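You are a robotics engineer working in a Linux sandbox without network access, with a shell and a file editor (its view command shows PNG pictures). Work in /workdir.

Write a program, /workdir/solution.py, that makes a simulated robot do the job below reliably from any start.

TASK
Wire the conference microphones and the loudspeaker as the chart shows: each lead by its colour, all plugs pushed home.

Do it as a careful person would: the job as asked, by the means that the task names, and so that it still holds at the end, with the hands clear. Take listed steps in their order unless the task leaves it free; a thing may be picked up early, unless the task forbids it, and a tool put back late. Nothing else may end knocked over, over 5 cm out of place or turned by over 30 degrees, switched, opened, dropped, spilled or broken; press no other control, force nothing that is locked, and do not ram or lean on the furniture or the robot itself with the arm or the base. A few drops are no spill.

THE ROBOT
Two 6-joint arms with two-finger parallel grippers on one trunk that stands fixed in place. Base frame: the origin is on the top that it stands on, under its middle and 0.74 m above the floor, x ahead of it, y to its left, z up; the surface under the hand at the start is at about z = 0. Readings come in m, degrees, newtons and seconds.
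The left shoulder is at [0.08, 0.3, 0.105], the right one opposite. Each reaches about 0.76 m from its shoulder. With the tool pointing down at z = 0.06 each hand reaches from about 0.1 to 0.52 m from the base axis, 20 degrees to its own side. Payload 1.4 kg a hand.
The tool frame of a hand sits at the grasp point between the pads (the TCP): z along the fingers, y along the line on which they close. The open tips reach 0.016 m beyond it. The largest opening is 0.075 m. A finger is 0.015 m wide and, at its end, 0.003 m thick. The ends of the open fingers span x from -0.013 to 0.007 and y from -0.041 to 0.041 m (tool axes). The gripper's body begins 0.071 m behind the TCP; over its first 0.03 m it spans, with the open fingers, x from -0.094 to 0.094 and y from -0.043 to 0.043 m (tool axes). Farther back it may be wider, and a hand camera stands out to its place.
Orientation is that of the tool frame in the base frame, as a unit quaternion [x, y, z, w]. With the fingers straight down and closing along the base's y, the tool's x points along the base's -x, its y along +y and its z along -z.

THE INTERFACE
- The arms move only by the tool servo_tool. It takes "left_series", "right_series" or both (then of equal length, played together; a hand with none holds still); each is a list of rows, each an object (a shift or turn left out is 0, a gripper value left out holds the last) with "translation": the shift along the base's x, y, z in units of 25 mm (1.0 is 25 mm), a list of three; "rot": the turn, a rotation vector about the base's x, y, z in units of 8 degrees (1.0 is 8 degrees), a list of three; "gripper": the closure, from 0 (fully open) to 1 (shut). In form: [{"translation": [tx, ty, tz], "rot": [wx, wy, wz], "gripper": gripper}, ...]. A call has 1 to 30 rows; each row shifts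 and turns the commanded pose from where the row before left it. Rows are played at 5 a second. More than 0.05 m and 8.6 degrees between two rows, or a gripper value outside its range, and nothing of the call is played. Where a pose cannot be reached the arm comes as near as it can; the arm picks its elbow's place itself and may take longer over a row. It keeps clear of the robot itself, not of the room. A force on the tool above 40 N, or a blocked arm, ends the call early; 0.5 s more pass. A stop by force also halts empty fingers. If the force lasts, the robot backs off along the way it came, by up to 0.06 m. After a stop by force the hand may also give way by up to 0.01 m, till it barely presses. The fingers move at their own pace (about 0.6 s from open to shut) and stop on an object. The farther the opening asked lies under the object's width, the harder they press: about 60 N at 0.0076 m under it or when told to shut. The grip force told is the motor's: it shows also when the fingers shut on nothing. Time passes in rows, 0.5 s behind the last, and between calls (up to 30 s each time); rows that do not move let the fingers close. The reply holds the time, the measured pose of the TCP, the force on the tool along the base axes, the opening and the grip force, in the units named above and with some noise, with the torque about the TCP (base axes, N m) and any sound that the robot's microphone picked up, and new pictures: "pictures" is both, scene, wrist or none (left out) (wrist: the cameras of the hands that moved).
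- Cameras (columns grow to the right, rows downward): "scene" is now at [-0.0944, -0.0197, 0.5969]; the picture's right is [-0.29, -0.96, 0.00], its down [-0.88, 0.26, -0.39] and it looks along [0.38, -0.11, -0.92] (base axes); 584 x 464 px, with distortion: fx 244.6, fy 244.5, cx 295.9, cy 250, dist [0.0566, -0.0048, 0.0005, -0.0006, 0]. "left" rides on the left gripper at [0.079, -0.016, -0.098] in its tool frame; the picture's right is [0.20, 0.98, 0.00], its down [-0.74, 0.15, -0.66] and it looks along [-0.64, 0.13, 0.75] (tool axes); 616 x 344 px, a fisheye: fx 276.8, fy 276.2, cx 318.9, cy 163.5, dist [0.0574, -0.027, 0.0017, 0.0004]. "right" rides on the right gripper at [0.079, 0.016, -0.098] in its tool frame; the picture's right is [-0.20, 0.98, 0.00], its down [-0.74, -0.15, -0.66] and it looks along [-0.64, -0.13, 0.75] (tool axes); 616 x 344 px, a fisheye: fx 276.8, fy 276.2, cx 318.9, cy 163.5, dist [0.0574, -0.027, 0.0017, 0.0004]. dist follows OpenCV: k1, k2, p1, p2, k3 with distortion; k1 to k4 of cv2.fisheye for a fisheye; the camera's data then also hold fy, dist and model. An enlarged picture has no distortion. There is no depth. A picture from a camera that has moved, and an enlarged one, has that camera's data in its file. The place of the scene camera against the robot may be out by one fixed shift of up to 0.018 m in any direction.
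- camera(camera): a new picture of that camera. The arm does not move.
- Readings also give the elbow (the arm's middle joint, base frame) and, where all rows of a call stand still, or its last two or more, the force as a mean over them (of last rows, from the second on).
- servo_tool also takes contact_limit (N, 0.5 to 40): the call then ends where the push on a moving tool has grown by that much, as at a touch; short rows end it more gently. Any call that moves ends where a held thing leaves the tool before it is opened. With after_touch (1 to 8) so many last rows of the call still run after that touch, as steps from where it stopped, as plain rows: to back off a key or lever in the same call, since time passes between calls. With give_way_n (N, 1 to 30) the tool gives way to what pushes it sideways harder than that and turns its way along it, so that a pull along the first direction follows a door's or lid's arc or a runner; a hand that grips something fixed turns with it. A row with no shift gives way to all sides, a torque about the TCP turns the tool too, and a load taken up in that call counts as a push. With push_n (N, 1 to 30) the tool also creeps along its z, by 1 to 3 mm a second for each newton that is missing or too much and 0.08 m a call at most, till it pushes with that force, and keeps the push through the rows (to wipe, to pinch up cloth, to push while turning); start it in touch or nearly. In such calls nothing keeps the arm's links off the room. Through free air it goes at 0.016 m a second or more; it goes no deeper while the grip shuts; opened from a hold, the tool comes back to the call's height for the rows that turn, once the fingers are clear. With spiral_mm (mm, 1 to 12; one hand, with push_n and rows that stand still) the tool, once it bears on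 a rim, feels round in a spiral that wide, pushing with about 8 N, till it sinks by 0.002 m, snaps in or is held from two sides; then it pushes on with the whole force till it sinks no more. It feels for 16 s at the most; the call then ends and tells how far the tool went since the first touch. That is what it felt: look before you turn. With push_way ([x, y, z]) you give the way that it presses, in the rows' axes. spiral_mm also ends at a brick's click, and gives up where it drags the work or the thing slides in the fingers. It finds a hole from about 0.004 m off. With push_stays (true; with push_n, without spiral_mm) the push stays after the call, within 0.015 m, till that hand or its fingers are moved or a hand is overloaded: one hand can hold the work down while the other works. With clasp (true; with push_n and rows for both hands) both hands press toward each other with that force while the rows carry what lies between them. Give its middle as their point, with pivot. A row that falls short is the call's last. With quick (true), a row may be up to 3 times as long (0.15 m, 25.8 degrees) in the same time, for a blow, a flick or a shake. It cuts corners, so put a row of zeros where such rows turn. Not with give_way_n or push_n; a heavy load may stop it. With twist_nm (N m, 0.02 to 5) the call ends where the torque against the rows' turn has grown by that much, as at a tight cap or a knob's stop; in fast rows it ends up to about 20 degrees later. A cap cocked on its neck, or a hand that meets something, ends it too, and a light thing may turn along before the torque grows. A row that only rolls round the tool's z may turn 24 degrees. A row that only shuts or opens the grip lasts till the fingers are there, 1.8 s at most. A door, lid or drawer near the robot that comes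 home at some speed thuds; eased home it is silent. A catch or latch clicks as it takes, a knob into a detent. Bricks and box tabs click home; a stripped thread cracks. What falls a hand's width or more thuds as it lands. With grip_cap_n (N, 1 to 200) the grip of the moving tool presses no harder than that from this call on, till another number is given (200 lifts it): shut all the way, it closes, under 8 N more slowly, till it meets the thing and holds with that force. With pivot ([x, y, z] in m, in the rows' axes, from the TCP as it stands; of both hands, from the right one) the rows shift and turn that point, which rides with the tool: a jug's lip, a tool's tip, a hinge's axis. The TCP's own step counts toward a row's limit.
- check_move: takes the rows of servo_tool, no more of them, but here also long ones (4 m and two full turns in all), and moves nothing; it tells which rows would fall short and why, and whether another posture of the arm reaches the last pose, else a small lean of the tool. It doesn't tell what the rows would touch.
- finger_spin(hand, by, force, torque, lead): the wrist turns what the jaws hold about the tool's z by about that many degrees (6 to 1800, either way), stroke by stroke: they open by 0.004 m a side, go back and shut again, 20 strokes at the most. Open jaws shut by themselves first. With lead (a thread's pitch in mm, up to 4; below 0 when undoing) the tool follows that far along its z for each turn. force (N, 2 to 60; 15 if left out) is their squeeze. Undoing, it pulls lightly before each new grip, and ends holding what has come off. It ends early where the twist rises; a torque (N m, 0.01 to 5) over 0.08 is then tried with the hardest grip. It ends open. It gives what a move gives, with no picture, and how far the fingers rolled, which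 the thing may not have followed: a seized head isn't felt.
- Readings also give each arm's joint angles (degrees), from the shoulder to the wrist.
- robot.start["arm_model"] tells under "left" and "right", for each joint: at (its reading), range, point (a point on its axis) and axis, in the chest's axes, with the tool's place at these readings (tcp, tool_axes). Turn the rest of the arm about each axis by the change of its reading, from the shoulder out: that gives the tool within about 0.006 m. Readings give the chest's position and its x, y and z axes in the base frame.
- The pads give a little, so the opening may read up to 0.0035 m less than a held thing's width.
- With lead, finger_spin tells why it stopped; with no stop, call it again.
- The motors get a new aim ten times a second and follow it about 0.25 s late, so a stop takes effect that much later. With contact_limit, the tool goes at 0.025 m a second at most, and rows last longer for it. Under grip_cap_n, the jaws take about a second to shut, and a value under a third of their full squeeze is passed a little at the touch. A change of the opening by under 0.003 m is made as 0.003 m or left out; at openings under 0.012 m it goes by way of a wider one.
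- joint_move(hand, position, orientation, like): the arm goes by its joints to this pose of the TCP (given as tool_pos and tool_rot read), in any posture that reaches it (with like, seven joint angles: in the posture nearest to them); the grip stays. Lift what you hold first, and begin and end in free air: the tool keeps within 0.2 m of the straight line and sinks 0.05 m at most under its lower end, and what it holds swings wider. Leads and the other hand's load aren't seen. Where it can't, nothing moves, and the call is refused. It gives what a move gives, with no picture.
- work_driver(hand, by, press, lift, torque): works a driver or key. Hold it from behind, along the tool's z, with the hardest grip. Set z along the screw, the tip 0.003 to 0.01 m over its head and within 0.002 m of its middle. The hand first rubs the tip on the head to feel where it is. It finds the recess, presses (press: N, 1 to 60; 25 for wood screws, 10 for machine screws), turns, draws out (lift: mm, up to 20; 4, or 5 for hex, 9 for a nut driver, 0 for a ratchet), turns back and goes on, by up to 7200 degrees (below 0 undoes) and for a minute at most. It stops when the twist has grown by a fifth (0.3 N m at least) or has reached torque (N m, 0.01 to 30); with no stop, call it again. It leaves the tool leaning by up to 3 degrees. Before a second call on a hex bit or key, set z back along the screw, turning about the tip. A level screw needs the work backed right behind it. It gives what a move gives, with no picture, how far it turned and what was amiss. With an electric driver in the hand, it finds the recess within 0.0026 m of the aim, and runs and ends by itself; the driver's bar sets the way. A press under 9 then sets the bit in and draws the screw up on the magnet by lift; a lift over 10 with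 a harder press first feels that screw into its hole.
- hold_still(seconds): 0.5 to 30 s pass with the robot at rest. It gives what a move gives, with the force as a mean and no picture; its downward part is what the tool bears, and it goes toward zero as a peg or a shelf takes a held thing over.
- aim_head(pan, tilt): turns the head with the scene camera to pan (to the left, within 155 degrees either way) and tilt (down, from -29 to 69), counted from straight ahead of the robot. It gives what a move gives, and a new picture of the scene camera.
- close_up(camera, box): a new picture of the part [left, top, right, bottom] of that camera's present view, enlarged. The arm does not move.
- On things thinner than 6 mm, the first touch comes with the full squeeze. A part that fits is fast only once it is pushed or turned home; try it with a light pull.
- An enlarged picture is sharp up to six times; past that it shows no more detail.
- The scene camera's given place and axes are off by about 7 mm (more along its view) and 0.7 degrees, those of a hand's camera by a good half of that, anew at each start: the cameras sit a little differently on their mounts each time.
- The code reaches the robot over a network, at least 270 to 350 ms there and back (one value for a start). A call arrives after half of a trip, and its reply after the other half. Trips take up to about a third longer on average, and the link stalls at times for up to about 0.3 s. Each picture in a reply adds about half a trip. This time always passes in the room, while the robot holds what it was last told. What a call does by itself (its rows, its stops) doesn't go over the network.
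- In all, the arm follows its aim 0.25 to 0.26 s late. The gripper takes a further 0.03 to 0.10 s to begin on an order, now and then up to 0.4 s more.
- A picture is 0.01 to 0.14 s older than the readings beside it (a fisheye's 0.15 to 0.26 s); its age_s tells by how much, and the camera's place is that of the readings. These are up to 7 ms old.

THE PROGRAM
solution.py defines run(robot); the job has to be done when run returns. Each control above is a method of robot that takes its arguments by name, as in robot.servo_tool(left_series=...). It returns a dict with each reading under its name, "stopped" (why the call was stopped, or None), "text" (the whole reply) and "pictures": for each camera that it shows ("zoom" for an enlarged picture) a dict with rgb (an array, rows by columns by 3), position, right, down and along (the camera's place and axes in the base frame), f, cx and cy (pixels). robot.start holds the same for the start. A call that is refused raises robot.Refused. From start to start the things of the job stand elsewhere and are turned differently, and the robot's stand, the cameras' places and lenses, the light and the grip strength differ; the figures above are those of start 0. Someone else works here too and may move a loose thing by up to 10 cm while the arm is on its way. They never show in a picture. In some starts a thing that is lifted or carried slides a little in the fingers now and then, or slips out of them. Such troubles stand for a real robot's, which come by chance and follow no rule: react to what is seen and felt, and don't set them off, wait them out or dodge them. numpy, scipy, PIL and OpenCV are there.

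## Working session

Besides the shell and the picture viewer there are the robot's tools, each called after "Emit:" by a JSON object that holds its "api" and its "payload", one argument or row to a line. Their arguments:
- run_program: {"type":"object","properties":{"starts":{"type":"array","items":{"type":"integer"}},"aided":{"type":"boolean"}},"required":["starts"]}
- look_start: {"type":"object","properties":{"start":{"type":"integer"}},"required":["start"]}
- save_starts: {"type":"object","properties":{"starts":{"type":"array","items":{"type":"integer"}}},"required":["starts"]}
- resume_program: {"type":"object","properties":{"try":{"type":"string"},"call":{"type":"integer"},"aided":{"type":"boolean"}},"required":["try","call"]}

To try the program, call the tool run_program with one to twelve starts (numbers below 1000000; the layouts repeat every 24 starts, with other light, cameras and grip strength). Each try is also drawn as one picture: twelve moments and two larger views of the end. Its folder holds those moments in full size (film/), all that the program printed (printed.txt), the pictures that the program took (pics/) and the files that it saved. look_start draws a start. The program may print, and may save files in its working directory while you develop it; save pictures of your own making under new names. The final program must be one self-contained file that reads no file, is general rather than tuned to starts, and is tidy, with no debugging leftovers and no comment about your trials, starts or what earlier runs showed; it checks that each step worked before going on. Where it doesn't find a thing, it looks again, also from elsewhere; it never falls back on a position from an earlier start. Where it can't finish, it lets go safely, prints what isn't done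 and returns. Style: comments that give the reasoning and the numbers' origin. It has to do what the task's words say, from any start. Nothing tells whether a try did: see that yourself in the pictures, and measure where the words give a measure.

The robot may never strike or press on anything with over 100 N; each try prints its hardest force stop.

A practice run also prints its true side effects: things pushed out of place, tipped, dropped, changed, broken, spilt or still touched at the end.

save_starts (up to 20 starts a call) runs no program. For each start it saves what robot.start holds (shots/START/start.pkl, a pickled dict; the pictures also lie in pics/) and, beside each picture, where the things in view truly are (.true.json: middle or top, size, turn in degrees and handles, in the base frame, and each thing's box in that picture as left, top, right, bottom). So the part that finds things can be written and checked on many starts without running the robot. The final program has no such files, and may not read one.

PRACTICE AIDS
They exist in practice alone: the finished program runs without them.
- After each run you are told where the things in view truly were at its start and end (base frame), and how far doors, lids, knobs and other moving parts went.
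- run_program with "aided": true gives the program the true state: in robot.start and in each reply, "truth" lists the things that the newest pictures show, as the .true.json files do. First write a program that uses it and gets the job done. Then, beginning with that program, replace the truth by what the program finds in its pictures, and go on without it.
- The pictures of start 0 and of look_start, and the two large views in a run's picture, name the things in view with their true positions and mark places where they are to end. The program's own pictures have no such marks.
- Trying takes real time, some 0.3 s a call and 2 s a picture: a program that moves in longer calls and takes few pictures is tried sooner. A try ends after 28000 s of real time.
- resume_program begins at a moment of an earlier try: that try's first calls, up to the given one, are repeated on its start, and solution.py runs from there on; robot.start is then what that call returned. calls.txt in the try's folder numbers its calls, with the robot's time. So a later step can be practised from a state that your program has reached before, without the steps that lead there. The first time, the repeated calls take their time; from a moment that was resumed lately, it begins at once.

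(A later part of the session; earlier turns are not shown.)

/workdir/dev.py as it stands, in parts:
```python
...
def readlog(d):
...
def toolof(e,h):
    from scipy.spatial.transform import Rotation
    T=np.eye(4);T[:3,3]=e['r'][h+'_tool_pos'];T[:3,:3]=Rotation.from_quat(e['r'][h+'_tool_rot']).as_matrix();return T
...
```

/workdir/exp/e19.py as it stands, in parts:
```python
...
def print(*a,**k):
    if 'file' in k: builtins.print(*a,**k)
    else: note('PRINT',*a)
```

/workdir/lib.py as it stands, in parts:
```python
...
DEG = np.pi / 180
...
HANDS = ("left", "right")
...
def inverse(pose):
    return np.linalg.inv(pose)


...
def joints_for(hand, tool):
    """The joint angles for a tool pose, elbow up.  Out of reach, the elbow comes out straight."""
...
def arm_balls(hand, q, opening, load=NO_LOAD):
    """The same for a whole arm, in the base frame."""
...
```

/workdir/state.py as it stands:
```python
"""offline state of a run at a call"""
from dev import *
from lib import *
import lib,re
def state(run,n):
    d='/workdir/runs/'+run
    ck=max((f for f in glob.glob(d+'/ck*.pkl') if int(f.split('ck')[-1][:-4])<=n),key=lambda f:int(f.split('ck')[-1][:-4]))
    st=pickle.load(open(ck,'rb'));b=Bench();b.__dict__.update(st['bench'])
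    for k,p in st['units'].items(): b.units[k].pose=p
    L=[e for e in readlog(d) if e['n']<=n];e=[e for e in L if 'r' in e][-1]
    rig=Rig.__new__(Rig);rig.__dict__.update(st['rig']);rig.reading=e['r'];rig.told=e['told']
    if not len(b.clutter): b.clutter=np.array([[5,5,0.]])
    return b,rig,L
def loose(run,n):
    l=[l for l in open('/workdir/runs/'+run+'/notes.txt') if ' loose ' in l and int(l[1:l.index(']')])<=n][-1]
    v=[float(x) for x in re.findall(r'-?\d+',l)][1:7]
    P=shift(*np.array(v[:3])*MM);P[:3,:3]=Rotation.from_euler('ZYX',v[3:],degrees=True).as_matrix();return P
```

```bash
cd /workdir; python summ.py 044 | cut -c1-200 | head -220
```

```text
== 241 L1 28:r ok
   146:b Pr>>OOPlTIH>IH  [192] far blue plug cannot be got at
   264:w Pl>>L  [317] far white plug is no longer in place in fingers [319] far white plug is no longer in place in fingers [321] far white plug is no longer in place in fingers [323] far white plug i
   341:w Pl>>OPr!405OPrTIH>IH  [405] far stopped in row 4 (right hand): force on tool passe
   490:y Pr>>OPl!546OPlTIH>IH  [546] far stopped in row 4 (left hand): force on tool passed
   END 8 t=1436
== 242 L2
   28:r Pl>>OOPrTIH>IH  [77] far red plug cannot be got at
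   153:b ok
   262:w Pr>OPrTIH>IH 
   370:y ok END 8 t=1170
== 245 L5
   28:r Pl>>OPr!91OPrTIH>IH  [91] far stopped in row 5 (right hand): held thing left too
   170:b ok 275:w ok 383:y ok END 8 t=1167
== 247 L7 28:r ok
   127:b Pl>OPlTIH>IH 
   216:w Pl>>OOPrTIH>I!347H  [266] far white plug cannot be got at
   356:y ok END 8 t=1148
== 248 L8 28:r ok
   151:b Pr>>OPl!196OPlOOPlTIH>>>IH  [196] far stopped in row 18 (left hand): arm was blocked (arm ne [208] far left hand cannot get at blue plug [218] far blue plug cannot be got at
   331:w ok 442:y ok END 8 t=1384
== 251 L11
   28:r Pl>>OOOPr!106OOPrTIH>IH  [78] far red plug cannot be got at [87] far red plug cannot be got at [106] far stopped in row 6 (right hand): held thing left too [118] far red plug cannot be got at
   195:b ok
   308:w Pl>>OPrTIH>>>I>>L  [558] left camera does not show white plug
   571:w Pr>IH 
   630:y Pr>>OOOOPlOOOPlLL  [678] far yellow cable is caught on a finger [689] far yellow cable is caught on a finger [701] far yellow plug cannot be got at [735] far yellow lead has a knot [748] far 
   END 6 t=2081
== 255 L15
   28:r Pl>>OOOPrTIH>IH  [75] far red plug cannot be got at [77] far there is no place to lay lead out
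   152:b ok 278:w ok
   424:y Pr>>OOPlOPlTIH>IH  [476] far yellow plug cannot be got at [499] far left hand does not get to plug
   END 8 t=1359
== 256 L16 28:r ok 154:b ok
   269:w Pl>>OPr!338OOPrOPrTInH>IH  [338] far stopped in row 3 (right hand): force on tool passe [349] far white plug cannot be got at [364] far right camera does not show white plug
   467:y Pr>>OOPl!541OPlTIH>IH  [519] far yellow plug cannot be got at [541] far stopped in row 3 (left hand): force on tool passed
   END 8 t=1415
== 258 L18
   28:b Pr>>OPl!80OPlTIH(pop116)>IH  [80] far stopped in row 4 (left hand): force on tool passed REVIEW CHAIR 13 mm 1 deg {('CHAIR', 'OUT')}
   151:b   [152] blue plug cannot be got at
   158:b   [159] blue plug cannot be got at
   165:b   [166] blue plug cannot be got at
   172:b   [173] blue plug cannot be got at
   179:r ok 281:y ok
   399:w Pl>>OOPrTIH>IH!529  [459] far white plug cannot be got at
   END 7 t=1260
== 259 L19
   28:r Pr>>OPlOPlTIH>IH  [94] far plug has moved away from left hand
   179:b ok 307:w ok 459:y ok END 8 t=1319
== 260 L20 31:y ok
   145:b Pl>>OOOOOPrTI!249H>IH  [185] far blue plug cannot be got at [195] far blue plug cannot be got at [205] far blue plug cannot be got at [215] far blue plug cannot be got at
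   290:r ok
   403:w Pl>>OOOOOOOL  [473] far white plug cannot be got at [483] far white plug cannot be got at [493] far white plug cannot be got at [503] far white plug cannot be got at [513] far white plug cann
   547:w Pl  [559] left hand shut on 5.5 mm, not on a plug's body
   568:w Pr>>>OOOOOOOL  [637] far white plug cannot be got at [647] far white plug cannot be got at [657] far white plug cannot be got at [667] far white plug cannot be got at [677] far white plug can
   END 6 t=1959
== 263 L23
   31:y Pl>>OPrOPrTILL  [91] far right hand does not get to plug [123] left camera does not show CLERK
   139:y Pl>>OOPrOPr!235OOPrTIH>IH  [190] far yellow plug cannot be got at [217] far right hand shut on 0.0 mm, not on a plug's nose [235] far stopped in row 4 (right hand): force on tool passe [247] 
   321:b Pl>>OOPrTIH>IH  [363] far blue plug cannot be got at
   439:r Pl>>OOOOOOOL  [496] far red plug cannot be got at [506] far red plug cannot be got at [516] far red plug cannot be got at [526] far red plug cannot be got at [536] far red plug cannot be got 
   569:r Pl>>OOOOOOOL  [624] far red plug cannot be got at [634] far red plug cannot be got at [644] far red plug cannot be got at [654] far red plug cannot be got at [664] far red plug cannot be got 
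   END 4 t=1835
```

```bash
cd /workdir; cat t50.py; cat nn.sh; ./nn.sh 044 260:403:560 | cut -c1-170 | grep -v "  fit" | head -70
```

```text
# for each lay-out: where B lies relative to the worker, costs with/without worker
import sys,re
from state import *
for d in sorted(glob.glob('/workdir/runs/'+sys.argv[1]+'*')):
    run=os.path.basename(d);lines=[l for l in open(d+'/notes.txt')];col=None;w=None
    for i,l in enumerate(lines):
        m=re.match(r'\[(\d+)\] (.*)',l)
        if not m: continue
        n,t=int(m[1]),m[2]
        if t.startswith('CONNECT'): col=t.split()[1]
        if t.startswith('lay_out'): w=t.split()[1]
        if t.startswith('loose') and w:
            if t.strip()=='loose': print(run[9:],n,col,'none');w=None;continue
            b,rig,L=state(run,n);P=loose(run,n);h=OTHER[w];T=rig.tool(w)
            b.clutter=np.array([[5,5,0.]])
            c1=plan_pick(b.beside(rig.balls(w)),h,Plug(col),P,{'nose':0}).cost;c2=plan_pick(b,h,Plug(col),P,{'nose':0}).cost
            v=(P-T)[:2,3]
            print(run[9:],n,col[0],w[0],'W',T[:2,3]*1e3,'B',P[:3,3]*1e3,'d %.0f'%(length(v)*1e3),'head %.0f rel %.0f dip %.0f'%(heading(P)/DEG,wrap(heading(P)-np.arctan2(v[1],v[0]))/DEG,-np.arcsin(P[2,0])/DEG),'c %.1f %.1f'%(c1,c2))
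            w=None
for a in "${@:2}"; do IFS=: read s a b <<< "$a"; echo -n "== $s: "; awk -F'[][]' -v a=$a -v b=$b '$2>=a && $2<=b' runs/$1_start$s/notes.txt | grep -v -e ' fit ' -e CHECKP | sed -E 's/ +/ /g; s/^\[[0-9]+\] press ([0-9]+) \[[^]]*\] z /p\1:/; s/ yaw.*//; s/\[ /[/g; s/EXTRA stopped in row [0-9]+ \([a-z ]+\): the//' | cut -c1-60 | tr '\n' ' '; echo; done
== 260: [403] CONNECT white t=960 [404] loose [544 404 7](-54,0,0) [485 363 7](-53,1,-1) [404] pick left body cost 8.7 lean 20 t=960 [411] take left body 13.7 [-6.3 0.2 1
```

```bash
cd /workdir && python t50.py 044 | cut -c1-200
```

```text
241 76 r l W [263.4 413.2] B [220. 187.   7.] d 230 head -130 rel -29 dip -1 c 0.0 0.0
241 192 b r W [ 241.4 -409.9] B [ 140. -143.    7.] d 286 head 135 rel 24 dip 0 c inf inf
241 201 b r W [ 234.9 -258.8] B [120.  21.   7.] d 302 head 126 rel 14 dip 0 c 2.6 2.6
241 400 w l W [254.9 265.2] B [183.  -8.   7.] d 283 head -92 rel 13 dip 3 c 1.5 0.4
241 416 w l W [262.  278.9] B [194.  11.   7.] d 276 head -94 rel 10 dip 2 c 1.4 1.5
241 541 y r W [ 241.2 -264.3] B [114.   0.   7.] d 293 head 137 rel 21 dip -2 c 3.3 3.6
241 557 y r W [ 248.4 -254.8] B [139.  10.   7.] d 287 head 136 rel 24 dip -2 c 1.8 2.2
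242 77 r l W [247.4 257.3] B [186. -50.   7.] d 313 head -104 rel -3 dip 2 c inf inf
242 86 r l W [245.7 283.2] B [170. -32.   7.] d 324 head -98 rel 6 dip 2 c 3.8 3.8
242 194 b r W [ 246.4 -240.5] B [213.  63.   7.] d 305 head 85 rel -11 dip -1 c 0.6 0.2
242 301 w l W [231.2 460. ] B [279. 193.   7.] d 271 head -62 rel 18 dip -0 c 1.2 1.2
242 416 y r W [ 260.3 -387. ] B [ 188. -135.    7.] d 262 head 127 rel 21 dip -2 c 0.9 0.9
245 78 r l W [258.2 449.7] B [201. 204.   7.] d 252 head -120 rel -17 dip -1 c 0.0 0.0
245 103 r l W [257.7 392.2] B [192. 142.   7.] d 259 head -118 rel -13 dip 0 c 0.0 0.0
245 213 b r W [ 250.9 -252.3] B [217. -18.   7.] d 237 head 103 rel 5 dip 1 c 0.4 0.4
245 321 w l W [256.3 263.4] B [202.   7.   7.] d 262 head -124 rel -22 dip 4 c 0.8 0.8
245 431 y r W [ 246.3 -252.7] B [209.   5.   7.] d 260 head 121 rel 23 dip -1 c 0.6 0.6
247 67 r l W [248.3 258.4] B [204.  51.   8.] d 212 head -119 rel -17 dip -0 c 0.0 0.0
247 158 b r W [ 258.2 -268.4] B [239.  -9.   7.] d 260 head 91 rel -3 dip -1 c 0.0 0.0
247 266 w l W [251.  276.3] B [189.  21.   7.] d 263 head -126 rel -22 dip 7 c 0.0 0.0
247 275 w l W [250.6 252.3] B [269. -38.   7.] d 291 head -90 rel -4 dip 0 c 0.0 0.0
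247 414 y r W [ 257.  -275.2] B [140.  -7.   7.] d 293 head 138 rel 24 dip -3 c 2.0 1.6
248 84 r l W [255.1 262.3] B [227.  -8.   7.] d 272 head -91 rel 5 dip -0 c 0.0 0.0
248 195 b r W [ 247.5 -261.9] B [118.  -9.   7.] d 284 head 136 rel 19 dip 0 c 2.8 2.8
248 206 b r W [ 251.7 -265.8] B [198.  59.   8.] d 329 head 106 rel 7 dip 1 c 3.6 3.6
248 218 b r W [ 257.1 -267.3] B [206.  56.   8.] d 327 head 95 rel -4 dip 18 c inf inf
248 228 b r W [ 266.3 -263.6] B [217.  60.   7.] d 327 head 102 rel 3 dip 2 c 2.0 2.0
248 380 w l W [249.5 278.3] B [222.  31.   7.] d 249 head -122 rel -26 dip 4 c 0.7 2.4
248 489 y r W [ 251.2 -272.7] B [170.  20.   7.] d 304 head 117 rel 11 dip -0 c 2.3 2.3
251 78 r l W [247.7 258.6] B [195. -72.  16.] d 335 head -97 rel 2 dip 18 c inf inf
251 87 r l W [238.  268.2] B [103.  33.   7.] d 271 head -149 rel -29 dip 2 c inf inf
251 96 r l W [253.5 264.6] B [180.  24.   7.] d 252 head -138 rel -31 dip 0 c 0.0 0.0
251 118 r l W [249.8 251.7] B [211. -86.   7.] d 340 head -108 rel -11 dip 4 c inf inf
251 127 r l W [242.7 468.1] B [206. 202.   8.] d 269 head -125 rel -27 dip 4 c 0.0 0.0
251 247 b r W [ 252.3 -258.5] B [199. -14.   8.] d 250 head 126 rel 24 dip 0 c 0.8 0.7
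251 356 w l W [234.7 242.9] B [190.  19.   7.] d 228 head 68 rel 169 dip 1 c 8.4 2.9
251 678 y r W [ 241.5 -278.1] B [ 203. -134.   16.] d 149 head 99 rel -6 dip 41 c inf inf
251 689 y r W [ 244.  -282.7] B [ 214. -164.   22.] d 122 head 118 rel 14 dip 56 c inf inf
251 699 y r W [ 253.3 -373.5] B [ 236. -227.   16.] d 148 head 106 rel 9 dip 48 c inf inf
251 712 y r W [ 246.  -266.1] B [ 206. -121.   16.] d 151 head 101 rel -4 dip 40 c inf inf
251 748 y r W [ 251.7 -370.2] B [ 240. -198.    8.] d 173 head 120 rel 26 dip 21 c inf inf
251 760 y r W [ 243.  -270.2] B [ 185. -101.   16.] d 179 head 123 rel 14 dip 47 c inf inf
251 771 y r W [ 265.1 -266.5] B [244. -96.  16.] d 172 head 104 rel 7 dip 43 c inf inf
255 75 r l W [206.3 567.8] B [172. 341.   7.] d 229 head -140 rel -41 dip -2 c inf inf
255 87 r l W [238.9 367.2] B [170.  80.   7.] d 295 head -117 rel -14 dip 0 c 0.0 0.0
255 215 b r W [ 248.7 -266.5] B [201.  30.   7.] d 300 head 95 rel -4 dip -1 c 0.2 0.7
255 331 w l W [243.7 256.2] B [250. -21.   7.] d 277 head -73 rel 16 dip 1 c 0.3 0.5
255 476 y r W [ 252.5 -427.4] B [ 113. -178.    7.] d 286 head 149 rel 30 dip -2 c inf inf
255 485 y r W [ 247.6 -266.5] B [108.   3.   7.] d 304 head 133 rel 16 dip -1 c 4.0 4.4
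255 510 y r W [ 254.  -259.3] B [130.  11.   7.] d 297 head 132 rel 17 dip 0 c 1.4 1.4
256 85 r l W [238.4 272.2] B [201. -13.   7.] d 288 head -93 rel 4 dip 2 c 0.0 0.0
256 200 b r W [ 255.5 -262.4] B [235.  31.   7.] d 294 head 84 rel -10 dip -0 c 0.0 0.0
256 323 w l W [242.4 237.5] B [215. -57.   7.] d 296 head -102 rel -7 dip 1 c 1.6 1.6
256 349 w l W [241.5 253.2] B [192. -34.   7.] d 291 head -110 rel -10 dip 4 c inf inf
256 358 w l W [227.1 483.1] B [286. 216.   7.] d 274 head -69 rel 9 dip 1 c 0.5 0.5
256 376 w l W [245.7 237.5] B [243. -42.   7.] d 280 head -87 rel 4 dip 2 c 0.0 0.0
256 519 y r W [ 261.2 -457.4] B [ 162. -182.    7.] d 293 head 141 rel 31 dip -3 c inf inf
256 529 y r W [ 256.4 -263.4] B [124.   9.   7.] d 303 head 134 rel 18 dip -3 c 2.3 2.6
256 552 y r W [ 263.6 -273.5] B [134.  -8.   7.] d 295 head 136 rel 20 dip -4 c 2.3 1.5
258 75 b r W [ 248.9 -257.6] B [178.  43.   7.] d 309 head 98 rel -5 dip 1 c 2.4 2.4
258 91 b r W [ 261.9 -290. ] B [186.  23.   7.] d 322 head 98 rel -6 dip -0 c 1.2 1.2
258 223 r l W [253.2 258.9] B [274.  18.   7.] d 242 head -85 rel 0 dip 0 c 1.1 1.3
258 334 y r W [ 249.5 -254.4] B [202.   4.   7.] d 263 head 120 rel 20 dip -2 c 0.6 0.6
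258 459 w l W [248.6 273.9] B [190.  21.   8.] d 260 head -121 rel -18 dip 12 c inf inf
258 468 w l W [251.2 455.2] B [226. 221.   7.] d 236 head -129 rel -33 dip 3 c 0.0 0.0
259 82 r r W [ 241.9 -256. ] B [194.  55.   8.] d 315 head 97 rel -2 dip -0 c 1.2 1.2
259 105 r r W [ 242.4 -368.5] B [195. -71.   7.] d 301 head 97 rel -2 dip -0 c 0.0 0.0
259 233 b r W [ 242.8 -462.3] B [ 203. -182.    7.] d 283 head 119 rel 21 dip -1 c 0.2 0.4
259 386 w l W [261.1 380.6] B [262.  99.   7.] d 282 head -85 rel 5 dip 2 c 0.0 0.0
259 510 y r W [ 241.4 -265.3] B [197. -37.   7.] d 233 head 133 rel 32 dip -3 c 0.7 0.7
260 82 y l W [424.4 353. ] B [243. 132.   7.] d 286 head -143 rel -14 dip -3 c 0.0 0.0
260 185 b l W [420.8 358.2] B [208. 177.  28.] d 279 head 67 rel -153 dip 73 c inf inf
260 195 b l W [432.  349.7] B [212. 174.  28.] d 282 head 65 rel -154 dip 73 c inf inf
260 205 b l W [409.  342.5] B [196. 168.  28.] d 275 head 68 rel -151 dip 74 c inf inf
260 215 b l W [427.8 353.8] B [205. 174.  27.] d 286 head 68 rel -151 dip 73 c inf inf
260 225 b l W [423.6 346.1] B [208. 173.   7.] d 276 head -174 rel -33 dip -4 c 1.7 1.4
260 338 r l W [422.6 357. ] B [229. 184.   7.] d 260 head -167 rel -29 dip -4 c 0.7 2.0
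260 473 w l W [419.9 369.3] B [354. 109.   7.] d 269 head -102 rel 2 dip 1 c inf inf
260 483 w l W [422.7 356.1] B [348. 101.   7.] d 266 head -101 rel 5 dip 2 c inf inf
260 493 w l W [426.4 353.9] B [351.  99.   7.] d 266 head -102 rel 4 dip 2 c inf inf
260 503 w l W [431.7 348.4] B [351.  93.   7.] d 268 head -102 rel 6 dip 4 c inf inf
260 513 w l W [434. 360.] B [354. 100.   7.] d 272 head -105 rel 2 dip 1 c inf inf
260 523 w l W [423.  353.9] B [345.  95.   7.] d 270 head -100 rel 7 dip 3 c inf inf
260 533 w l W [419.5 364.8] B [352. 104.   7.] d 269 head -101 rel 4 dip 3 c inf inf
260 637 w l W [420.8 356.2] B [310. 179.   7.] d 209 head 117 rel -121 dip 1 c inf inf
260 647 w l W [423.7 351.1] B [308. 172.   7.] d 213 head 118 rel -119 dip 2 c inf inf
260 657 w l W [407.1 372.1] B [308. 187.   7.] d 210 head 122 rel -120 dip 2 c inf inf
260 667 w l W [420.6 362.8] B [317. 183.   7.] d 208 head 117 rel -123 dip 2 c inf inf
260 677 w l W [425.6 384.9] B [319. 207.   7.] d 207 head 120 rel -119 dip 2 c inf inf
260 687 w l W [421.3 357.9] B [315. 179.   7.] d 208 head 116 rel -123 dip 2 c inf inf
260 697 w l W [426.4 353.1] B [318. 176.   7.] d 208 head 116 rel -123 dip 2 c inf inf
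263 77 y l W [405.2 378.1] B [238. 192.   7.] d 250 head -163 rel -31 dip -4 c 0.0 0.0
263 103 y l W [414.5 361.7] B [237. 179.   7.] d 255 head -152 rel -18 dip -2 c 0.0 0.0
263 190 y l W [420.8 399.5] B [235. 238.   7.] d 246 head 179 rel -42 dip -2 c inf inf
263 200 y l W [420.8 363.4] B [209. 214.   7.] d 259 head -179 rel -34 dip -3 c inf inf
263 230 y l W [416.3 359.7] B [205. 209.   7.] d 260 head -177 rel -32 dip -4 c 4.4 4.1
263 247 y l W [436.  343.3] B [216. 217.   7.] d 254 head 174 rel -36 dip -2 c inf inf
263 257 y l W [420.2 355.4] B [220. 150.   7.] d 287 head -158 rel -24 dip -3 c 1.6 1.7
263 363 b l W [438.6 374.6] B [221. 190.  28.] d 285 head 53 rel -167 dip 72 c inf inf
263 373 b l W [438.6 340.4] B [221. 182.   7.] d 269 head -170 rel -26 dip -4 c 1.3 0.6
263 496 r l W [426.8 374.3] B [251. 298.   7.] d 192 head 144 rel -59 dip -0 c inf inf
263 506 r l W [427.8 376.1] B [210. 261.   7.] d 246 head 172 rel -36 dip -2 c inf inf
263 516 r l W [434.4 382.5] B [218. 268.   7.] d 245 head 173 rel -35 dip -2 c inf inf
263 526 r l W [424.3 374.4] B [210. 267.   7.] d 240 head 168 rel -39 dip -2 c inf inf
263 536 r l W [427.5 375.1] B [210. 267.   7.] d 243 head 170 rel -36 dip -3 c inf inf
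263 546 r l W [422.5 347.7] B [176. 161.  11.] d 309 head -139 rel 4 dip 18 c inf inf
263 556 r l W [437.8 342.5] B [234. 254.   7.] d 222 head 155 rel -48 dip -0 c inf inf
263 624 r l W [427.2 376.3] B [321. 121.   7.] d 277 head -102 rel 11 dip -3 c inf inf
263 634 r l W [407.7 404.4] B [319. 141.   7.] d 278 head -97 rel 12 dip -2 c inf inf
263 644 r l W [413.9 364.6] B [255. 226.   7.] d 211 head 175 rel -46 dip -2 c inf inf
263 654 r l W [418.  357.2] B [315. 104.   7.] d 273 head -98 rel 14 dip -0 c inf inf
263 664 r l W [425.4 375. ] B [253. 236.   7.] d 221 head 178 rel -41 dip -2 c inf inf
263 674 r l W [420.4 350. ] B [322. 102.   7.] d 267 head -94 rel 18 dip -3 c inf inf
263 684 r l W [355.7 417.1] B [217. 245.   7.] d 221 head -168 rel -39 dip -4 c inf inf
```

```bash
cd /workdir && cat > sb.py <<'E'
import sys,cv2,numpy as np,glob
r=sys.argv[1];size=int(sys.argv[2]);ims=[]
for a in sys.argv[3:]:
    s,n=a.split(':');fs=glob.glob(f'runs/{r}_start{s}/setback_*.jpg')+glob.glob(f'runs/{r}_start{s}/end_*.jpg')
    f=min(fs,key=lambda f:abs(int(f.split('_')[-1][:-4])-int(n)))
    im=cv2.resize(cv2.imread(f),(size,size),interpolation=cv2.INTER_AREA);cv2.putText(im,s+':'+f.split('_')[-1][:-4],(3,14),0,.5,(0,255,0));ims.append(im)
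c=min(len(ims),1500//size)
while len(ims)%c: ims.append(ims[0]*0)
cv2.imwrite('v/a.png',np.vstack([np.hstack(ims[i:i+c]) for i in range(0,len(ims),c)]))
E
python sb.py 044 480 260:185 260:473 260:637 263:190 263:506 263:624; cat src/10_arm.py; cat state.py
```

```text
# ------------------------------------------------------------------------------------------------
# The arms' geometry.  Lengths and joint ranges are those of robot.start["arm_model"], restated for
# six angles: base yaw, shoulder, elbow and wrist pitch, wrist sway, roll about the fingers.
# ------------------------------------------------------------------------------------------------

ARM_BASE = {"left": np.array([0.06, 0.3, 0.105]), "right": np.array([0.06, -0.3, 0.105])}
SWAY, ROLL = 4, 5
SHOULDER, UPPER_ARM, FOREARM, WRIST_LINK = 0.02, 0.264, 0.25224, 0.074
FOREARM_BEND = 13.76 * DEG
WRIST_TO_TOOL = turn(Y, np.pi) @ shift(0.044, 0, 0.1663)
JOINT_LOW = np.array([-148, -88, 20, -88, -88, -118]) * DEG  # the elbow is kept short of straight
JOINT_HIGH = np.array([148, 118, 175, 88, 88, 118]) * DEG


def links(hand, q):
    """The frames of the six links, each with its origin on its joint's axis, and of the tool."""
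    q = np.moveaxis(q, -1, 0)
    steps = [shift(*ARM_BASE[hand]) @ turn(Z, q[0]),
             shift(x=SHOULDER) @ turn(Y, q[1]),
             shift(z=UPPER_ARM) @ turn(Y, q[2] - FOREARM_BEND),
             shift(z=FOREARM) @ turn(Y, q[3] + FOREARM_BEND - np.pi),
             shift(z=-WRIST_LINK) @ turn(X, q[4]),
             turn(Z, q[5]),
             WRIST_TO_TOOL]
    return list(itertools.accumulate(steps, np.matmul))


def tool_pose(hand, q):
    return links(hand, q)[-1]


def joints_for(hand, tool):
    """The joint angles for a tool pose, elbow up.  Out of reach, the elbow comes out straight."""
    wrist = tool @ inverse(WRIST_TO_TOOL)
    x, y, z = np.moveaxis(wrist[..., :3, 3] - ARM_BASE[hand], -1, 0)
    yaw = np.arctan2(y, x)
    axes = turn(Z, -yaw) @ wrist
    pitch = np.arctan2(axes[..., X, Z], axes[..., Z, Z])
    sway = np.arcsin(np.clip(-axes[..., Y, Z], -1, 1))
    roll = np.arctan2(axes[..., Y, X], axes[..., Y, Y])
    out = np.hypot(x, y) - SHOULDER + WRIST_LINK * np.sin(pitch)
    up = z + WRIST_LINK * np.cos(pitch)
    cosine = (out ** 2 + up ** 2 - UPPER_ARM ** 2 - FOREARM ** 2) / (2 * UPPER_ARM * FOREARM)
    bend = np.arccos(np.clip(cosine, -1, 1))
    shoulder = np.arctan2(out, up) - np.arctan2(FOREARM * np.sin(bend),
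                                                UPPER_ARM + FOREARM * np.cos(bend))
    elbow = bend + FOREARM_BEND
    return np.stack([yaw, shoulder, elbow, wrap(pitch + np.pi - shoulder - elbow), sway, roll], -1)


def joint_room(q):
    """How far the nearest joint is from the end of its range."""
    return np.minimum(q - JOINT_LOW, JOINT_HIGH - q).min(-1)


def nearest_joints(hand, tool):
    """Joint angles for a tool pose; near the end of a joint's range the tool may have to lean."""
    low, high = JOINT_LOW + 2 * DEG, JOINT_HIGH - 2 * DEG
    result = least_squares(lambda q: to_vector(inverse(tool) @ tool_pose(hand, q))
                           / np.repeat([3 * MM, 15 * DEG], 3),
                           np.clip(joints_for(hand, tool), low, high), bounds=(low, high))
    if length(result.fun) > 1:
        raise Setback(f"the {hand} arm does not reach")
    return result.x


def jacobian(hand, q, point):
    """How a point that rides on the tool shifts (3 rows) and turns (3 rows) with each joint."""
    frames = np.array(links(hand, q)[:6])
    axes = frames[range(6), :3, [Z, Y, Y, Y, X, Z]]
    return np.hstack([np.cross(axes, point - frames[:, :3, 3]), axes]).T


# The arm's bulk as balls (x, y, z, radius in mm) by link: the hand from the robot's description,
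# the rest as measured in the head camera's pictures.
ARM_BALLS = {
    0: [(0, 0, 0, 60)],
    1: [(0, 0, z, 48) for z in (60, 130, 200, 264)],
    2: [(-35, 0, 60, 48), (-30, 0, 110, 42), (-20, 0, 160, 40), (-10, 0, 210, 40)],
    3: [(0, 0, 0, 46), (35, 0, -35, 36), (38, 0, -74, 38)],
}
HAND_BALLS = np.array([(-44, 0, -166, 38), (-44, 0, -125, 36), (87, 0, -107, 32), (50, 0, -115, 16),
                       (15, 0, -120, 18), (-85, -20, -72, 20), (-85, 20, -72, 20)]
                      + [(x, y, -88, 22) for x in (-76, -44, -12) for y in (-25, 25)]) * MM
# A finger is a wedge; y counts outward from its pad.  Its edge on the camera's side runs along the
# tool's z, the other slants back at 45 degrees.
FINGER_BALLS = np.array([(3, 1.5, 14, 2), (-4, 1.5, 14, 2), (2, 2.5, 7, 3), (-9, 2.5, 7, 3),
                         (1, 4, -3, 4.5), (-17, 4, -3, 4.5), (0, 5, -16, 6), (-14, 5, -16, 6),
                         (-28, 5, -16, 6), (-4, 6, -34, 10), (-38, 6, -32, 10), (-8, 9, -56, 14),
                         (-48, 9, -50, 14), (-66, 10, -66, 14)]) * MM
FINGER_CORNERS = np.array([(x, y, z) for xs, ys, z in (((-5, 5), (0, 3), 16),
                                                       ((-80, 7), (0, 24), -71))
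                           for x in xs for y in ys]) * MM
TIPS = shift(z=0.016)  # the middle between the fingertips
NO_LOAD = np.zeros((0, 4))


def fingers(points, opening):
    """Points on one finger, as they lie on each of the two in the tool frame."""
    return [(points[:, :3] + [0, opening / 2, 0]) * [1, side, 1] for side in (1, -1)]


def hand_balls(opening, load=NO_LOAD):
    """The centres (in the tool frame) and radii of the balls for a hand and what it holds."""
    balls = np.vstack([HAND_BALLS, load] + [np.c_[finger, FINGER_BALLS[:, 3]]
                                            for finger in fingers(FINGER_BALLS, opening)])
    return balls[:, :3], balls[:, 3]


def arm_balls(hand, q, opening, load=NO_LOAD):
    """The same for a whole arm, in the base frame."""
    frames = links(hand, q)
    groups = [(frames[link], np.array(balls)[:, :3] * MM, np.array(balls)[:, 3] * MM)
              for link, balls in ARM_BALLS.items()] + [(frames[-1], *hand_balls(opening, load))]
    return (np.concatenate([place(frame, centres) for frame, centres, _ in groups], -2),
            np.concatenate([radii for _, _, radii in groups]))


def line_distance(points, start, end):
    """How far points lie from the stretch between two others."""
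    start, way = start[..., None, :], (end - start)[..., None, :]
    share = np.clip(((points - start) * way).sum(-1) / (way ** 2).sum(-1), 0, 1)
    return length(points - start - share[..., None] * way)


def line_clearance(tool, start, end):
    """How far a gripper's body and its camera keep from the stretch between two points."""
    return (line_distance(place(tool, HAND_BALLS[:, :3]), start, end) - HAND_BALLS[:, 3]).min(-1)


def foot_clearance(tool):
    """The robot keeps its hands 0.075 m from the axes of the arms' feet."""
    return np.min([line_clearance(tool, base * [1, 1, 0], base) - 0.075
                   for base in ARM_BASE.values()], 0)


def ball_clearance(balls, others):
    """The narrowest gap between two sets of balls."""
    (a, a_radii), (b, b_radii) = balls, others
    square = ((a ** 2).sum(-1)[..., :, None] + (b ** 2).sum(-1)[..., None, :]
              - 2 * a @ np.swapaxes(b, -1, -2))
    return (np.sqrt(np.abs(square)) - a_radii[..., :, None] - b_radii[..., None, :]).min((-1, -2))


def box_distance(points, pose, half):
    """How far points lie outside a box (below 0: inside)."""
    beyond = np.abs(place(inverse(pose), points)) - half
    return length(np.maximum(beyond, 0)) + np.minimum(beyond.max(-1), 0)
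"""offline state of a run at a call"""
from dev import *
from lib import *
import lib,re
def state(run,n):
    d='/workdir/runs/'+run
    ck=max((f for f in glob.glob(d+'/ck*.pkl') if int(f.split('ck')[-1][:-4])<=n),key=lambda f:int(f.split('ck')[-1][:-4]))
    st=pickle.load(open(ck,'rb'));b=Bench();b.__dict__.update(st['bench'])
    for k,p in st['units'].items(): b.units[k].pose=p
    L=[e for e in readlog(d) if e['n']<=n];e=[e for e in L if 'r' in e][-1]
    rig=Rig.__new__(Rig);rig.__dict__.update(st['rig']);rig.reading=e['r'];rig.told=e['told']
    if not len(b.clutter): b.clutter=np.array([[5,5,0.]])
    return b,rig,L
def loose(run,n):
    l=[l for l in open('/workdir/runs/'+run+'/notes.txt') if ' loose ' in l and int(l[1:l.index(']')])<=n][-1]
    v=[float(x) for x in re.findall(r'-?\d+',l)][1:7]
    P=shift(*np.array(v[:3])*MM);P[:3,:3]=Rotation.from_euler('ZYX',v[3:],degrees=True).as_matrix();return P
```

View /workdir/v/a.png

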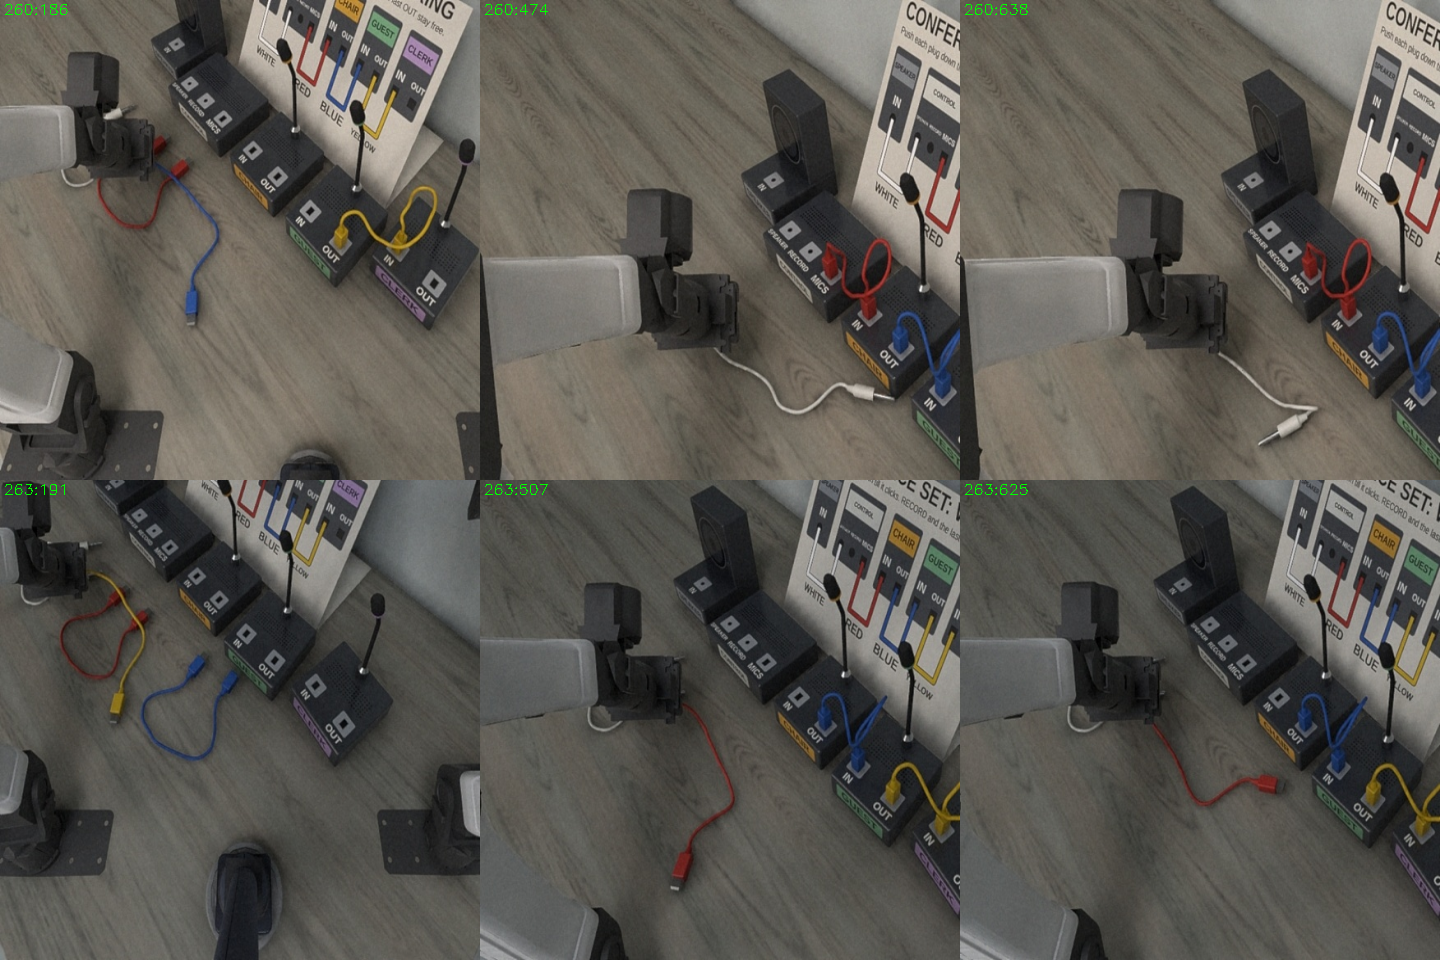

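```bash
cd /workdir && cat ci.py t60.py fits.py; ./nn.sh 044 241:400:406 241:541:547 256:323:339 256:529:542 258:75:81 263:230:236 245:78:92 251:96:107 248:195:209; ./nn.sh 044 258:104:150 258:505:531
```

```text
# per look in close_in: plug pose in tool frame + tool z + force
import sys,lib,numpy as np;np.set_printoptions(precision=1,suppress=True)
from dev import *
from lib import *
d=glob.glob('/workdir/runs/'+sys.argv[1])[0];a,b=int(sys.argv[2]),int(sys.argv[3])
L=readlog(d);cu=None;last={}
for e in L:
    if not a<=e['n']<=b: continue
    if e['name']=='close_up': cu=e
    if e['name']=='follow':
        h=e['hand'];G=tool_pose(h,e['path'][-1]);T=tool_pose(h,e['q1'])
        print(e['n'],'move miss',(T-G)[:3,3]*1e3,'%.1fdeg'%(gap(T,G)[1]/DEG),'tcp',T[:3,3]*1e3,'pitch %.0f'%(np.arccos(-T[2,2])/DEG))
    if e['name']=='locate' and cu and cu['k']['camera']!='scene':
        h=cu['k']['camera'];T=toolof(cu,h);P=inverse(T)@e['pose']
        print(e['n'],'   fit %.2f'%e['support'],P[:3,3]*1e3,'ax',P[:3,0]*100,'z %.1f'%(e['pose'][2,3]*1e3),'dip %.0f'%(-np.arcsin(e['pose'][2,0])/DEG),'F',cu['r'][h+'_force'])
# close_up picture at/before given call: t60.py RUN size start:call[:cam[:x,y,half]]
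import sys
from dev import *
import lib
ims=[];C={};size=int(sys.argv[2])
for a in sys.argv[3:]:
    s,n,*rest=a.split(':');n=int(n);d=f'/workdir/runs/{sys.argv[1]}_start{s}'
    if d not in C: C[d]=[e for e in readlog(d) if e['name']=='close_up' and 'file' in e]
    cam=rest[0] if rest else ''
    e=[e for e in C[d] if e['n']<=n and e['k']['camera'].startswith(cam)][-1];p=load(e['file']);v=lib.View(p)
    if len(rest)>1:
        x,y,h=map(float,rest[1].split(','));P=lib.shift(x/1e3,y/1e3,.02)
        ims.append(cropfit(v,None,P,h/1e3,size,f"{s}:{e['n']}"))
    else:
        im=cv2.resize(v.rgb,None,fx=size/v.rgb.shape[1],fy=size/v.rgb.shape[1],interpolation=cv2.INTER_AREA)
        im=np.clip(im*1.3,0,255).astype(np.uint8);cv2.putText(im,f"{s}:{e['n']} {e['k']['camera']}",(2,12),0,.4,(255,255,255));ims.append(im)
tile(ims,max(1,1340//size),'v/a.png')
import sys
from dev import *
d=glob.glob('/workdir/runs/'+sys.argv[1]+'*')[0];a,b=(int(sys.argv[2]),int(sys.argv[3])) if len(sys.argv)>2 else (0,1e9)
F=sorted(glob.glob(d+'/fit_*.jpg'),key=lambda f:[int(x) for x in os.path.basename(f)[4:-4].split('_')])
F=[f for f in F if a<=int(os.path.basename(f).split('_')[1])<=b]
sc=float(sys.argv[4]) if len(sys.argv)>4 else 1
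tile([cv2.imread(f)[:,:,::-1] for f in F],min(len(F),int(5/sc)),'/workdir/v/a.png',sc)
== 241: [400] loose [183 -8 7](-92,3,1) [400] pick right nose cost 1.0 lean -156 t=892 [405]  force on the tool passed its limit at 40 N (the readi [405] SETBACK far stopped in row 4 (right hand): the force o [406] let_go right t=908 
== 241: [541] loose [114 0 7](137,-2,-4) [541] pick left nose cost 2.4 lean -150 t=1245 [546]  force on the tool passed its limit at 40 N (the readi [546] SETBACK far stopped in row 4 (left hand): the force on [547] let_go left t=1260 
== 256: [323] loose [215 -57 7](-102,1,1) [323] pick right nose cost 1.8 lean -150 t=704 [338]  force on the tool passed its limit at 40 N (the readi [338] SETBACK far stopped in row 3 (right hand): the force o [339] let_go right t=733 
== 256: [529] loose [124 9 7](134,-3,-5) [529] pick left nose cost 2.5 lean -150 t=1220 [541]  force on the tool passed its limit at 40 N (the readi [541] SETBACK far stopped in row 3 (left hand): the force on [542] let_go left t=1244 
== 258: [75] loose [178 43 7](98,1,0) [75] pick left nose cost 2.4 lean -162 t=167 [80]  force on the tool passed its limit at 40 N (the readin [80] SETBACK far stopped in row 4 (left hand): the force on  [81] let_go left t=180 
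== 263: [230] loose [205 209 7](-177,-4,0) [230] pick right nose cost 5.0 lean -150 t=553 [235]  force on the tool passed its limit at 40 N (the readi [235] SETBACK far stopped in row 4 (right hand): the force o [236] let_go right t=568 
== 245: [78] loose [201 204 7](-120,-1,1) [78] pick right nose cost 0.0 lean -150 t=169 [90] take right nose 10.5 [-24.7 -1.4 26.4] lean -150 [91]  held thing left the tool; the commanded pose is now th [91] SETBACK far stopped in row 5 (right hand): the held thi [92] let_go right t=193 
== 251: [96] loose [180 24 7](-138,0,2) [96] pick right nose cost 1.5 lean -150 t=239 [105] take right nose 10.4 [-24.9 0.1 27.7] lean -150 [106]  held thing left the tool; the commanded pose is now t [106] SETBACK far stopped in row 6 (right hand): the held th [107] let_go right t=261 
== 248: [195] loose [118 -9 7](136,0,-4) [195] pick left nose cost 3.1 lean -162 t=447 [196]  arm was blocked (arm near the robot's body); the comm [196] SETBACK far stopped in row 18 (left hand): the arm was [199] lay_out right t=458 [206] loose [198 59 8](106,1,-4) [206] pick left nose cost 4.3 lean -162 t=488 [208] SETBACK far the left hand cannot get at the blue plug 
== 258: [104] tip [7.7 -4.1 12.7] axis [4.9 -0.1] [106] tip [6.2 -0.5 3.9] axis [4.5 -0.1] [108] tip [8.5 -0.2 0.4] axis [9.3 -0.1] [110] tip [-1.2 0.6 -3.5] axis [-1.3 0.4] [112] EXTRA None {'heard': 'snap'} p20:59.4 [113] HOME ('CHAIR', 'OUT') t=272 [113] let_go right t=272 [116] EXTRA None {'heard': 'pop'} [116] pass_to right body t=282 [126] take right body 14.3 [0.5 0.3 9.2] lean 129 [126] let_go left t=302 [129] run t=310 [131] tip [-55.1 -17.1 39. ] axis [-0.2 -0.5] [134] tip [5.3 -3.8 9.7] axis [4.4 -0.4] [136] tip [6. 1.5 4.8] axis [4.6 -0.3] [138] tip [6.8 0.7 0.2] axis [8.9 0.3] [140] tip [-0.8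 0.2 -3.6] axis [-1. 0.6] [142] EXTRA None {'heard': 'snap'} p20:57.6 [143] HOME ('GUEST', 'IN') t=343 [143] let_go right t=343 [149] REVIEW CHAIR 13 mm 1 deg {('CHAIR', 'OUT')} 
== 258: [511] take left body 13.6 [-1.2 -0. 10.6] lean 136 [511] let_go right t=1216 [514] run t=1225 [516] tip [-45.4 29.5 39.7] axis [-0.1 -2.6] [519] tip [3.9 -0.5 3.4] axis [-0.5 -0.5] [521] tip [6.8 -0.6 5. ] axis [-0. -0.4] [523] tip [6.5 0.2 0.4] axis [0.4 0.2] [525] tip [-1.3 -0.1 -8.6] axis [0.1 0.5] [527] EXTRA None {'heard': 'snap'} p20:60.3 [528] HOME ('SPEAKER', 'IN') t=1259 [528] let_go left t=1259 [529]  force on the tool passed its limit at 40 N (the readi [529] RETRY <lambda> stopped in row 1 (left hand): the force [529] END 7 t=1260 
```

```bash
cd /workdir && cat > raw.py <<'E'
# raw calls: raw.py RUN start:a:b ...
import sys,numpy as np;np.set_printoptions(precision=0,suppress=True)
from dev import *
from lib import *
for arg in sys.argv[2:]:
    s,a,b=arg.split(':');d=f'/workdir/runs/{sys.argv[1]}_start{s}';print('==',s);cu=None
    for e in readlog(d):
        if not int(a)<=e['n']<=int(b): continue
        if e['name']=='close_up': cu=e
        if e['name']=='servo_tool':
            for h in HANDS:
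                if h+'_series' in e['k']:
                    T=toolof(e,h);r=e['r'];c,rad=arm_balls(h,joints_for(h,T),r[h+'_opening']);z=c[:,2]-rad;i=z[:25].argmin()
                    print(e['n'],h[0],len(e['k'][h+'_series']),'tcp',T[:3,3]*1e3,'pitch %.0f'%(np.arccos(-T[2,2])/DEG),'q',joints_for(h,T)/DEG,'F',np.array(r[h+'_force']),'op %.1f'%(r[h+'_opening']*1e3),'low b%d %.0f fing %.0f'%(i,z[i]*1e3,z[25:].min()*1e3),(r['stopped'] or '')[:45],r.get('heard') or '')
        if e['name']=='locate' and cu and cu['k']['camera']!='scene':
            h=cu['k']['camera'];T=toolof(cu,h);P=inverse(T)@e['pose']
            print(e['n'],'    fit %.2f'%e['support'],P[:3,3]*1e3,'at',e['pose'][:3,3]*1e3,'dip %.0f'%(-np.arcsin(e['pose'][2,0])/DEG))
E
python raw.py 044 241:401:406 241:542:547 256:330:339 256:536:542 258:76:81 263:231:236 | cut -c1-200
```

```text
== 241
401 r 17 tcp [179.3 -89.7  57.9] pitch 27 q [ 56.6 -18.6 136.3  38.8  12.9  29.1] F [ 0.8  1.3 -0.6] op 59.9 low b0 45 fing 42  
402     fit 0.71 [-49.2  -7.8  81.1] at [190.4  -9.7   7.6] dip 8
402     fit 0.71 [-49.3  -7.8  81.1] at [190.4  -9.7   7.6] dip 8
403 r 7 tcp [187.4 -58.8  27.7] pitch 32 q [ 62.4 -15.5 144.1  19.6   6.8  28.5] F [ 0.   1.1 -0.9] op 30.0 low b14 42 fing 10  
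404     fit 0.71 [-32.1  -1.1  42.8] at [191.5  -9.2   8.2] dip 8
405 r 5 tcp [187.9 -55.3  18.1] pitch 31 q [ 63.  -12.7 144.1  17.7   6.1  27.9] F [-0.8 -0.6  2.1] op 30.0 low b14 34 fing 0 stopped in row 4 (right hand): the force on t 
== 241
542 l 19 tcp [66.  70.7 62.5] pitch 33 q [-84.8 -33.1 146.6  34.1   5.8  46.3] F [ 1.7  0.4 -0.9] op 60.5 low b0 45 fing 37  
543     fit 0.76 [-55.1 -16.   92.2] at [111.9 -15.1  14.2] dip 2
543     fit 0.76 [-55.  -16.   92.1] at [111.8 -15.   14.3] dip 2
543     fit 0.58 [-46.3 -15.8  81. ] at [103.6  -4.8  19.8] dip -2
543     fit 0.54 [-40.7 -15.7  73.7] at [98.3  1.7 23.4] dip -3
543     fit 0.55 [-42.9 -16.   74.8] at [100.   -0.1  23.5] dip -9
544 l 8 tcp [87.2 25.2 39.9] pitch 38 q [-80.3 -22.  148.8  15.3   3.3  41.4] F [ 0.1 -0.5 -0.4] op 30.5 low b0 45 fing 19  
545     fit 0.80 [-23.5   1.2  46.7] at [113.1 -12.3  14.2] dip 2
546 l 5 tcp [87.8 22.4 27.3] pitch 38 q [-79.9 -19.5 150.6  11.1   2.7  41.6] F [1.9 1.3 2.7] op 30.5 low b14 38 fing 6 stopped in row 4 (left hand): the force on th 
== 256
330 r 5 tcp [200.4 -89.9  29.7] pitch 38 q [ 44.4 -18.5 146.5  22.5  25.   27.2] F [-0.3 -4.3  5.5] op 29.7 low b14 29 fing 13  
331     fit 0.73 [-30.6   1.1  31.2] at [206.  -47.   23.8] dip 13
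332 r 4 tcp [200.4 -89.7  29.7] pitch 38 q [ 44.4 -18.5 146.5  22.4  25.   27.3] F [-0.4 -4.7  8.5] op 29.7 low b14 29 fing 13  
333     fit 0.72 [-30.5   1.1  31.1] at [206.  -46.9  23.9] dip 13
334 r 4 tcp [199.8 -87.2  33.1] pitch 39 q [ 44.3 -18.8 146.3  22.6  26.3  28.6] F [ 0.5  0.  -0.5] op 29.7 low b14 30 fing 17  
335 r 4 tcp [201.3 -82.4  30. ] pitch 39 q [ 44.9 -17.7 146.6  20.3  25.8  27.2] F [ 1.1 -1.7  6.1] op 29.7 low b14 26 fing 14  
336     fit 0.68 [-23.6   0.7  27.3] at [205.3 -47.   23.7] dip 13
336     fit 0.68 [-23.7   0.7  27.4] at [205.4 -46.9  23.7] dip 13
337 r 4 tcp [199.3 -88.3  33.5] pitch 40 q [ 43.3 -18.8 146.3  22.9  27.8  29. ] F [-2.1 -2.   0.9] op 29.7 low b14 29 fing 17  
338 r 4 tcp [198.8 -87.3  30.1] pitch 39 q [ 43.6 -17.2 145.6  23.1  27.5  28.5] F [1.  1.4 2.7] op 29.7 low b14 28 fing 13 stopped in row 3 (right hand): the force on t 
== 256
536 l 5 tcp [110.3  37.   21.8] pitch 30 q [-78.  -14.9 144.6  20.6   6.8  35.1] F [-2.8  5.   6.7] op 30.4 low b14 42 fing 3  
537     fit 0.80 [-27.5  -2.7  31.5] at [134.5   5.7   7.9] dip -1
538 l 4 tcp [110.1  36.8  21.8] pitch 30 q [-78.  -14.9 144.6  20.6   6.7  35.2] F [-2.3  6.2  8.6] op 30.4 low b14 42 fing 3  
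539     fit 0.80 [-27.5  -2.8  31.6] at [134.3   5.5   7.9] dip -1
540 l 4 tcp [110.   36.2  23.4] pitch 31 q [-78.  -15.2 144.5  20.7   6.7  35.4] F [ 0.2 -0.8 -0.4] op 30.4 low b14 43 fing 4  
541 l 4 tcp [111.2  31.5  21.9] pitch 31 q [-78.  -14.4 144.6  19.    6.7  35.2] F [-1.2  1.7  2.3] op 30.4 low b14 40 fing 3 stopped in row 3 (left hand): the force on th 
== 258
76 l 17 tcp [181.5 119.3  72.4] pitch 22 q [-46.4 -11.4 126.7  55.8 -20.5 -32. ] F [0.4 0.  0.9] op 60.5 low b0 45 fing 50  
77     fit 0.75 [-62.9 -11.3  90.3] at [169.1  28.1  11. ] dip 6
77     fit 0.75 [-63.1 -11.3  90.5] at [169.1  27.9  10.9] dip 7
77     fit 0.59 [-51.7 -11.   78. ] at [169.1  42.8  18.8] dip 4
77     fit 0.59 [-51.6 -10.9  77.9] at [169.1  42.9  18.9] dip 4
77     fit 0.59 [-52.4 -11.   78.8] at [169.1  41.8  18.2] dip 5
78 l 8 tcp [175.2  71.5  36.2] pitch 27 q [-53.1  -5.3 130.9  39.9 -23.2 -30.6] F [0.3 0.5 0. ] op 30.4 low b0 45 fing 17  
79     fit 0.77 [-29.7   0.7  42.8] at [171.1  26.5  10.1] dip 7
80 l 5 tcp [169.8  66.2  21.4] pitch 27 q [-54.9  -3.5 132.9  35.6 -22.5 -28.2] F [0.2 0.9 1.9] op 30.4 low b0 45 fing 2 stopped in row 4 (left hand): the force on th 
== 263
231 r 28 tcp [111.7 184.8  56.8] pitch 33 q [ 86.7  28.3  88.4  39.5 -22.8 -86. ] F [ 0.4 -1.3 -1. ] op 60.1 low b0 45 fing 30  
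232     fit 0.63 [-52.8  24.6  68.5] at [187.6 223.9  28.6] dip -8
232     fit 0.81 [-46.7  24.2  62.7] at [179.7 222.3  31. ] dip -2
232     fit 0.59 [-41.7  23.9  56.2] at [172.5 220.6  34.4] dip -10
232     fit 0.62 [-39.   23.7  53.8] at [169.  219.9  35.3] dip -7
232     fit 0.59 [-41.   23.9  55.4] at [171.5 220.3  34.8] dip -10
233 r 6 tcp [137.  206.9  56.9] pitch 40 q [ 84.8  28.3  92.   28.2 -25.2 -86.3] F [-0.9  1.9  0.7] op 30.1 low b0 45 fing 35  
234     fit 0.84 [-25.6   0.6  46.1] at [181.2 221.1  31.8] dip -1
235 r 5 tcp [142.  210.4  46.1] pitch 40 q [ 84.4  30.   92.   26.3 -25.4 -85.1] F [-0.5  0.7  0.4] op 30.1 low b0 45 fing 24 stopped in row 4 (right hand): the force on t 
```

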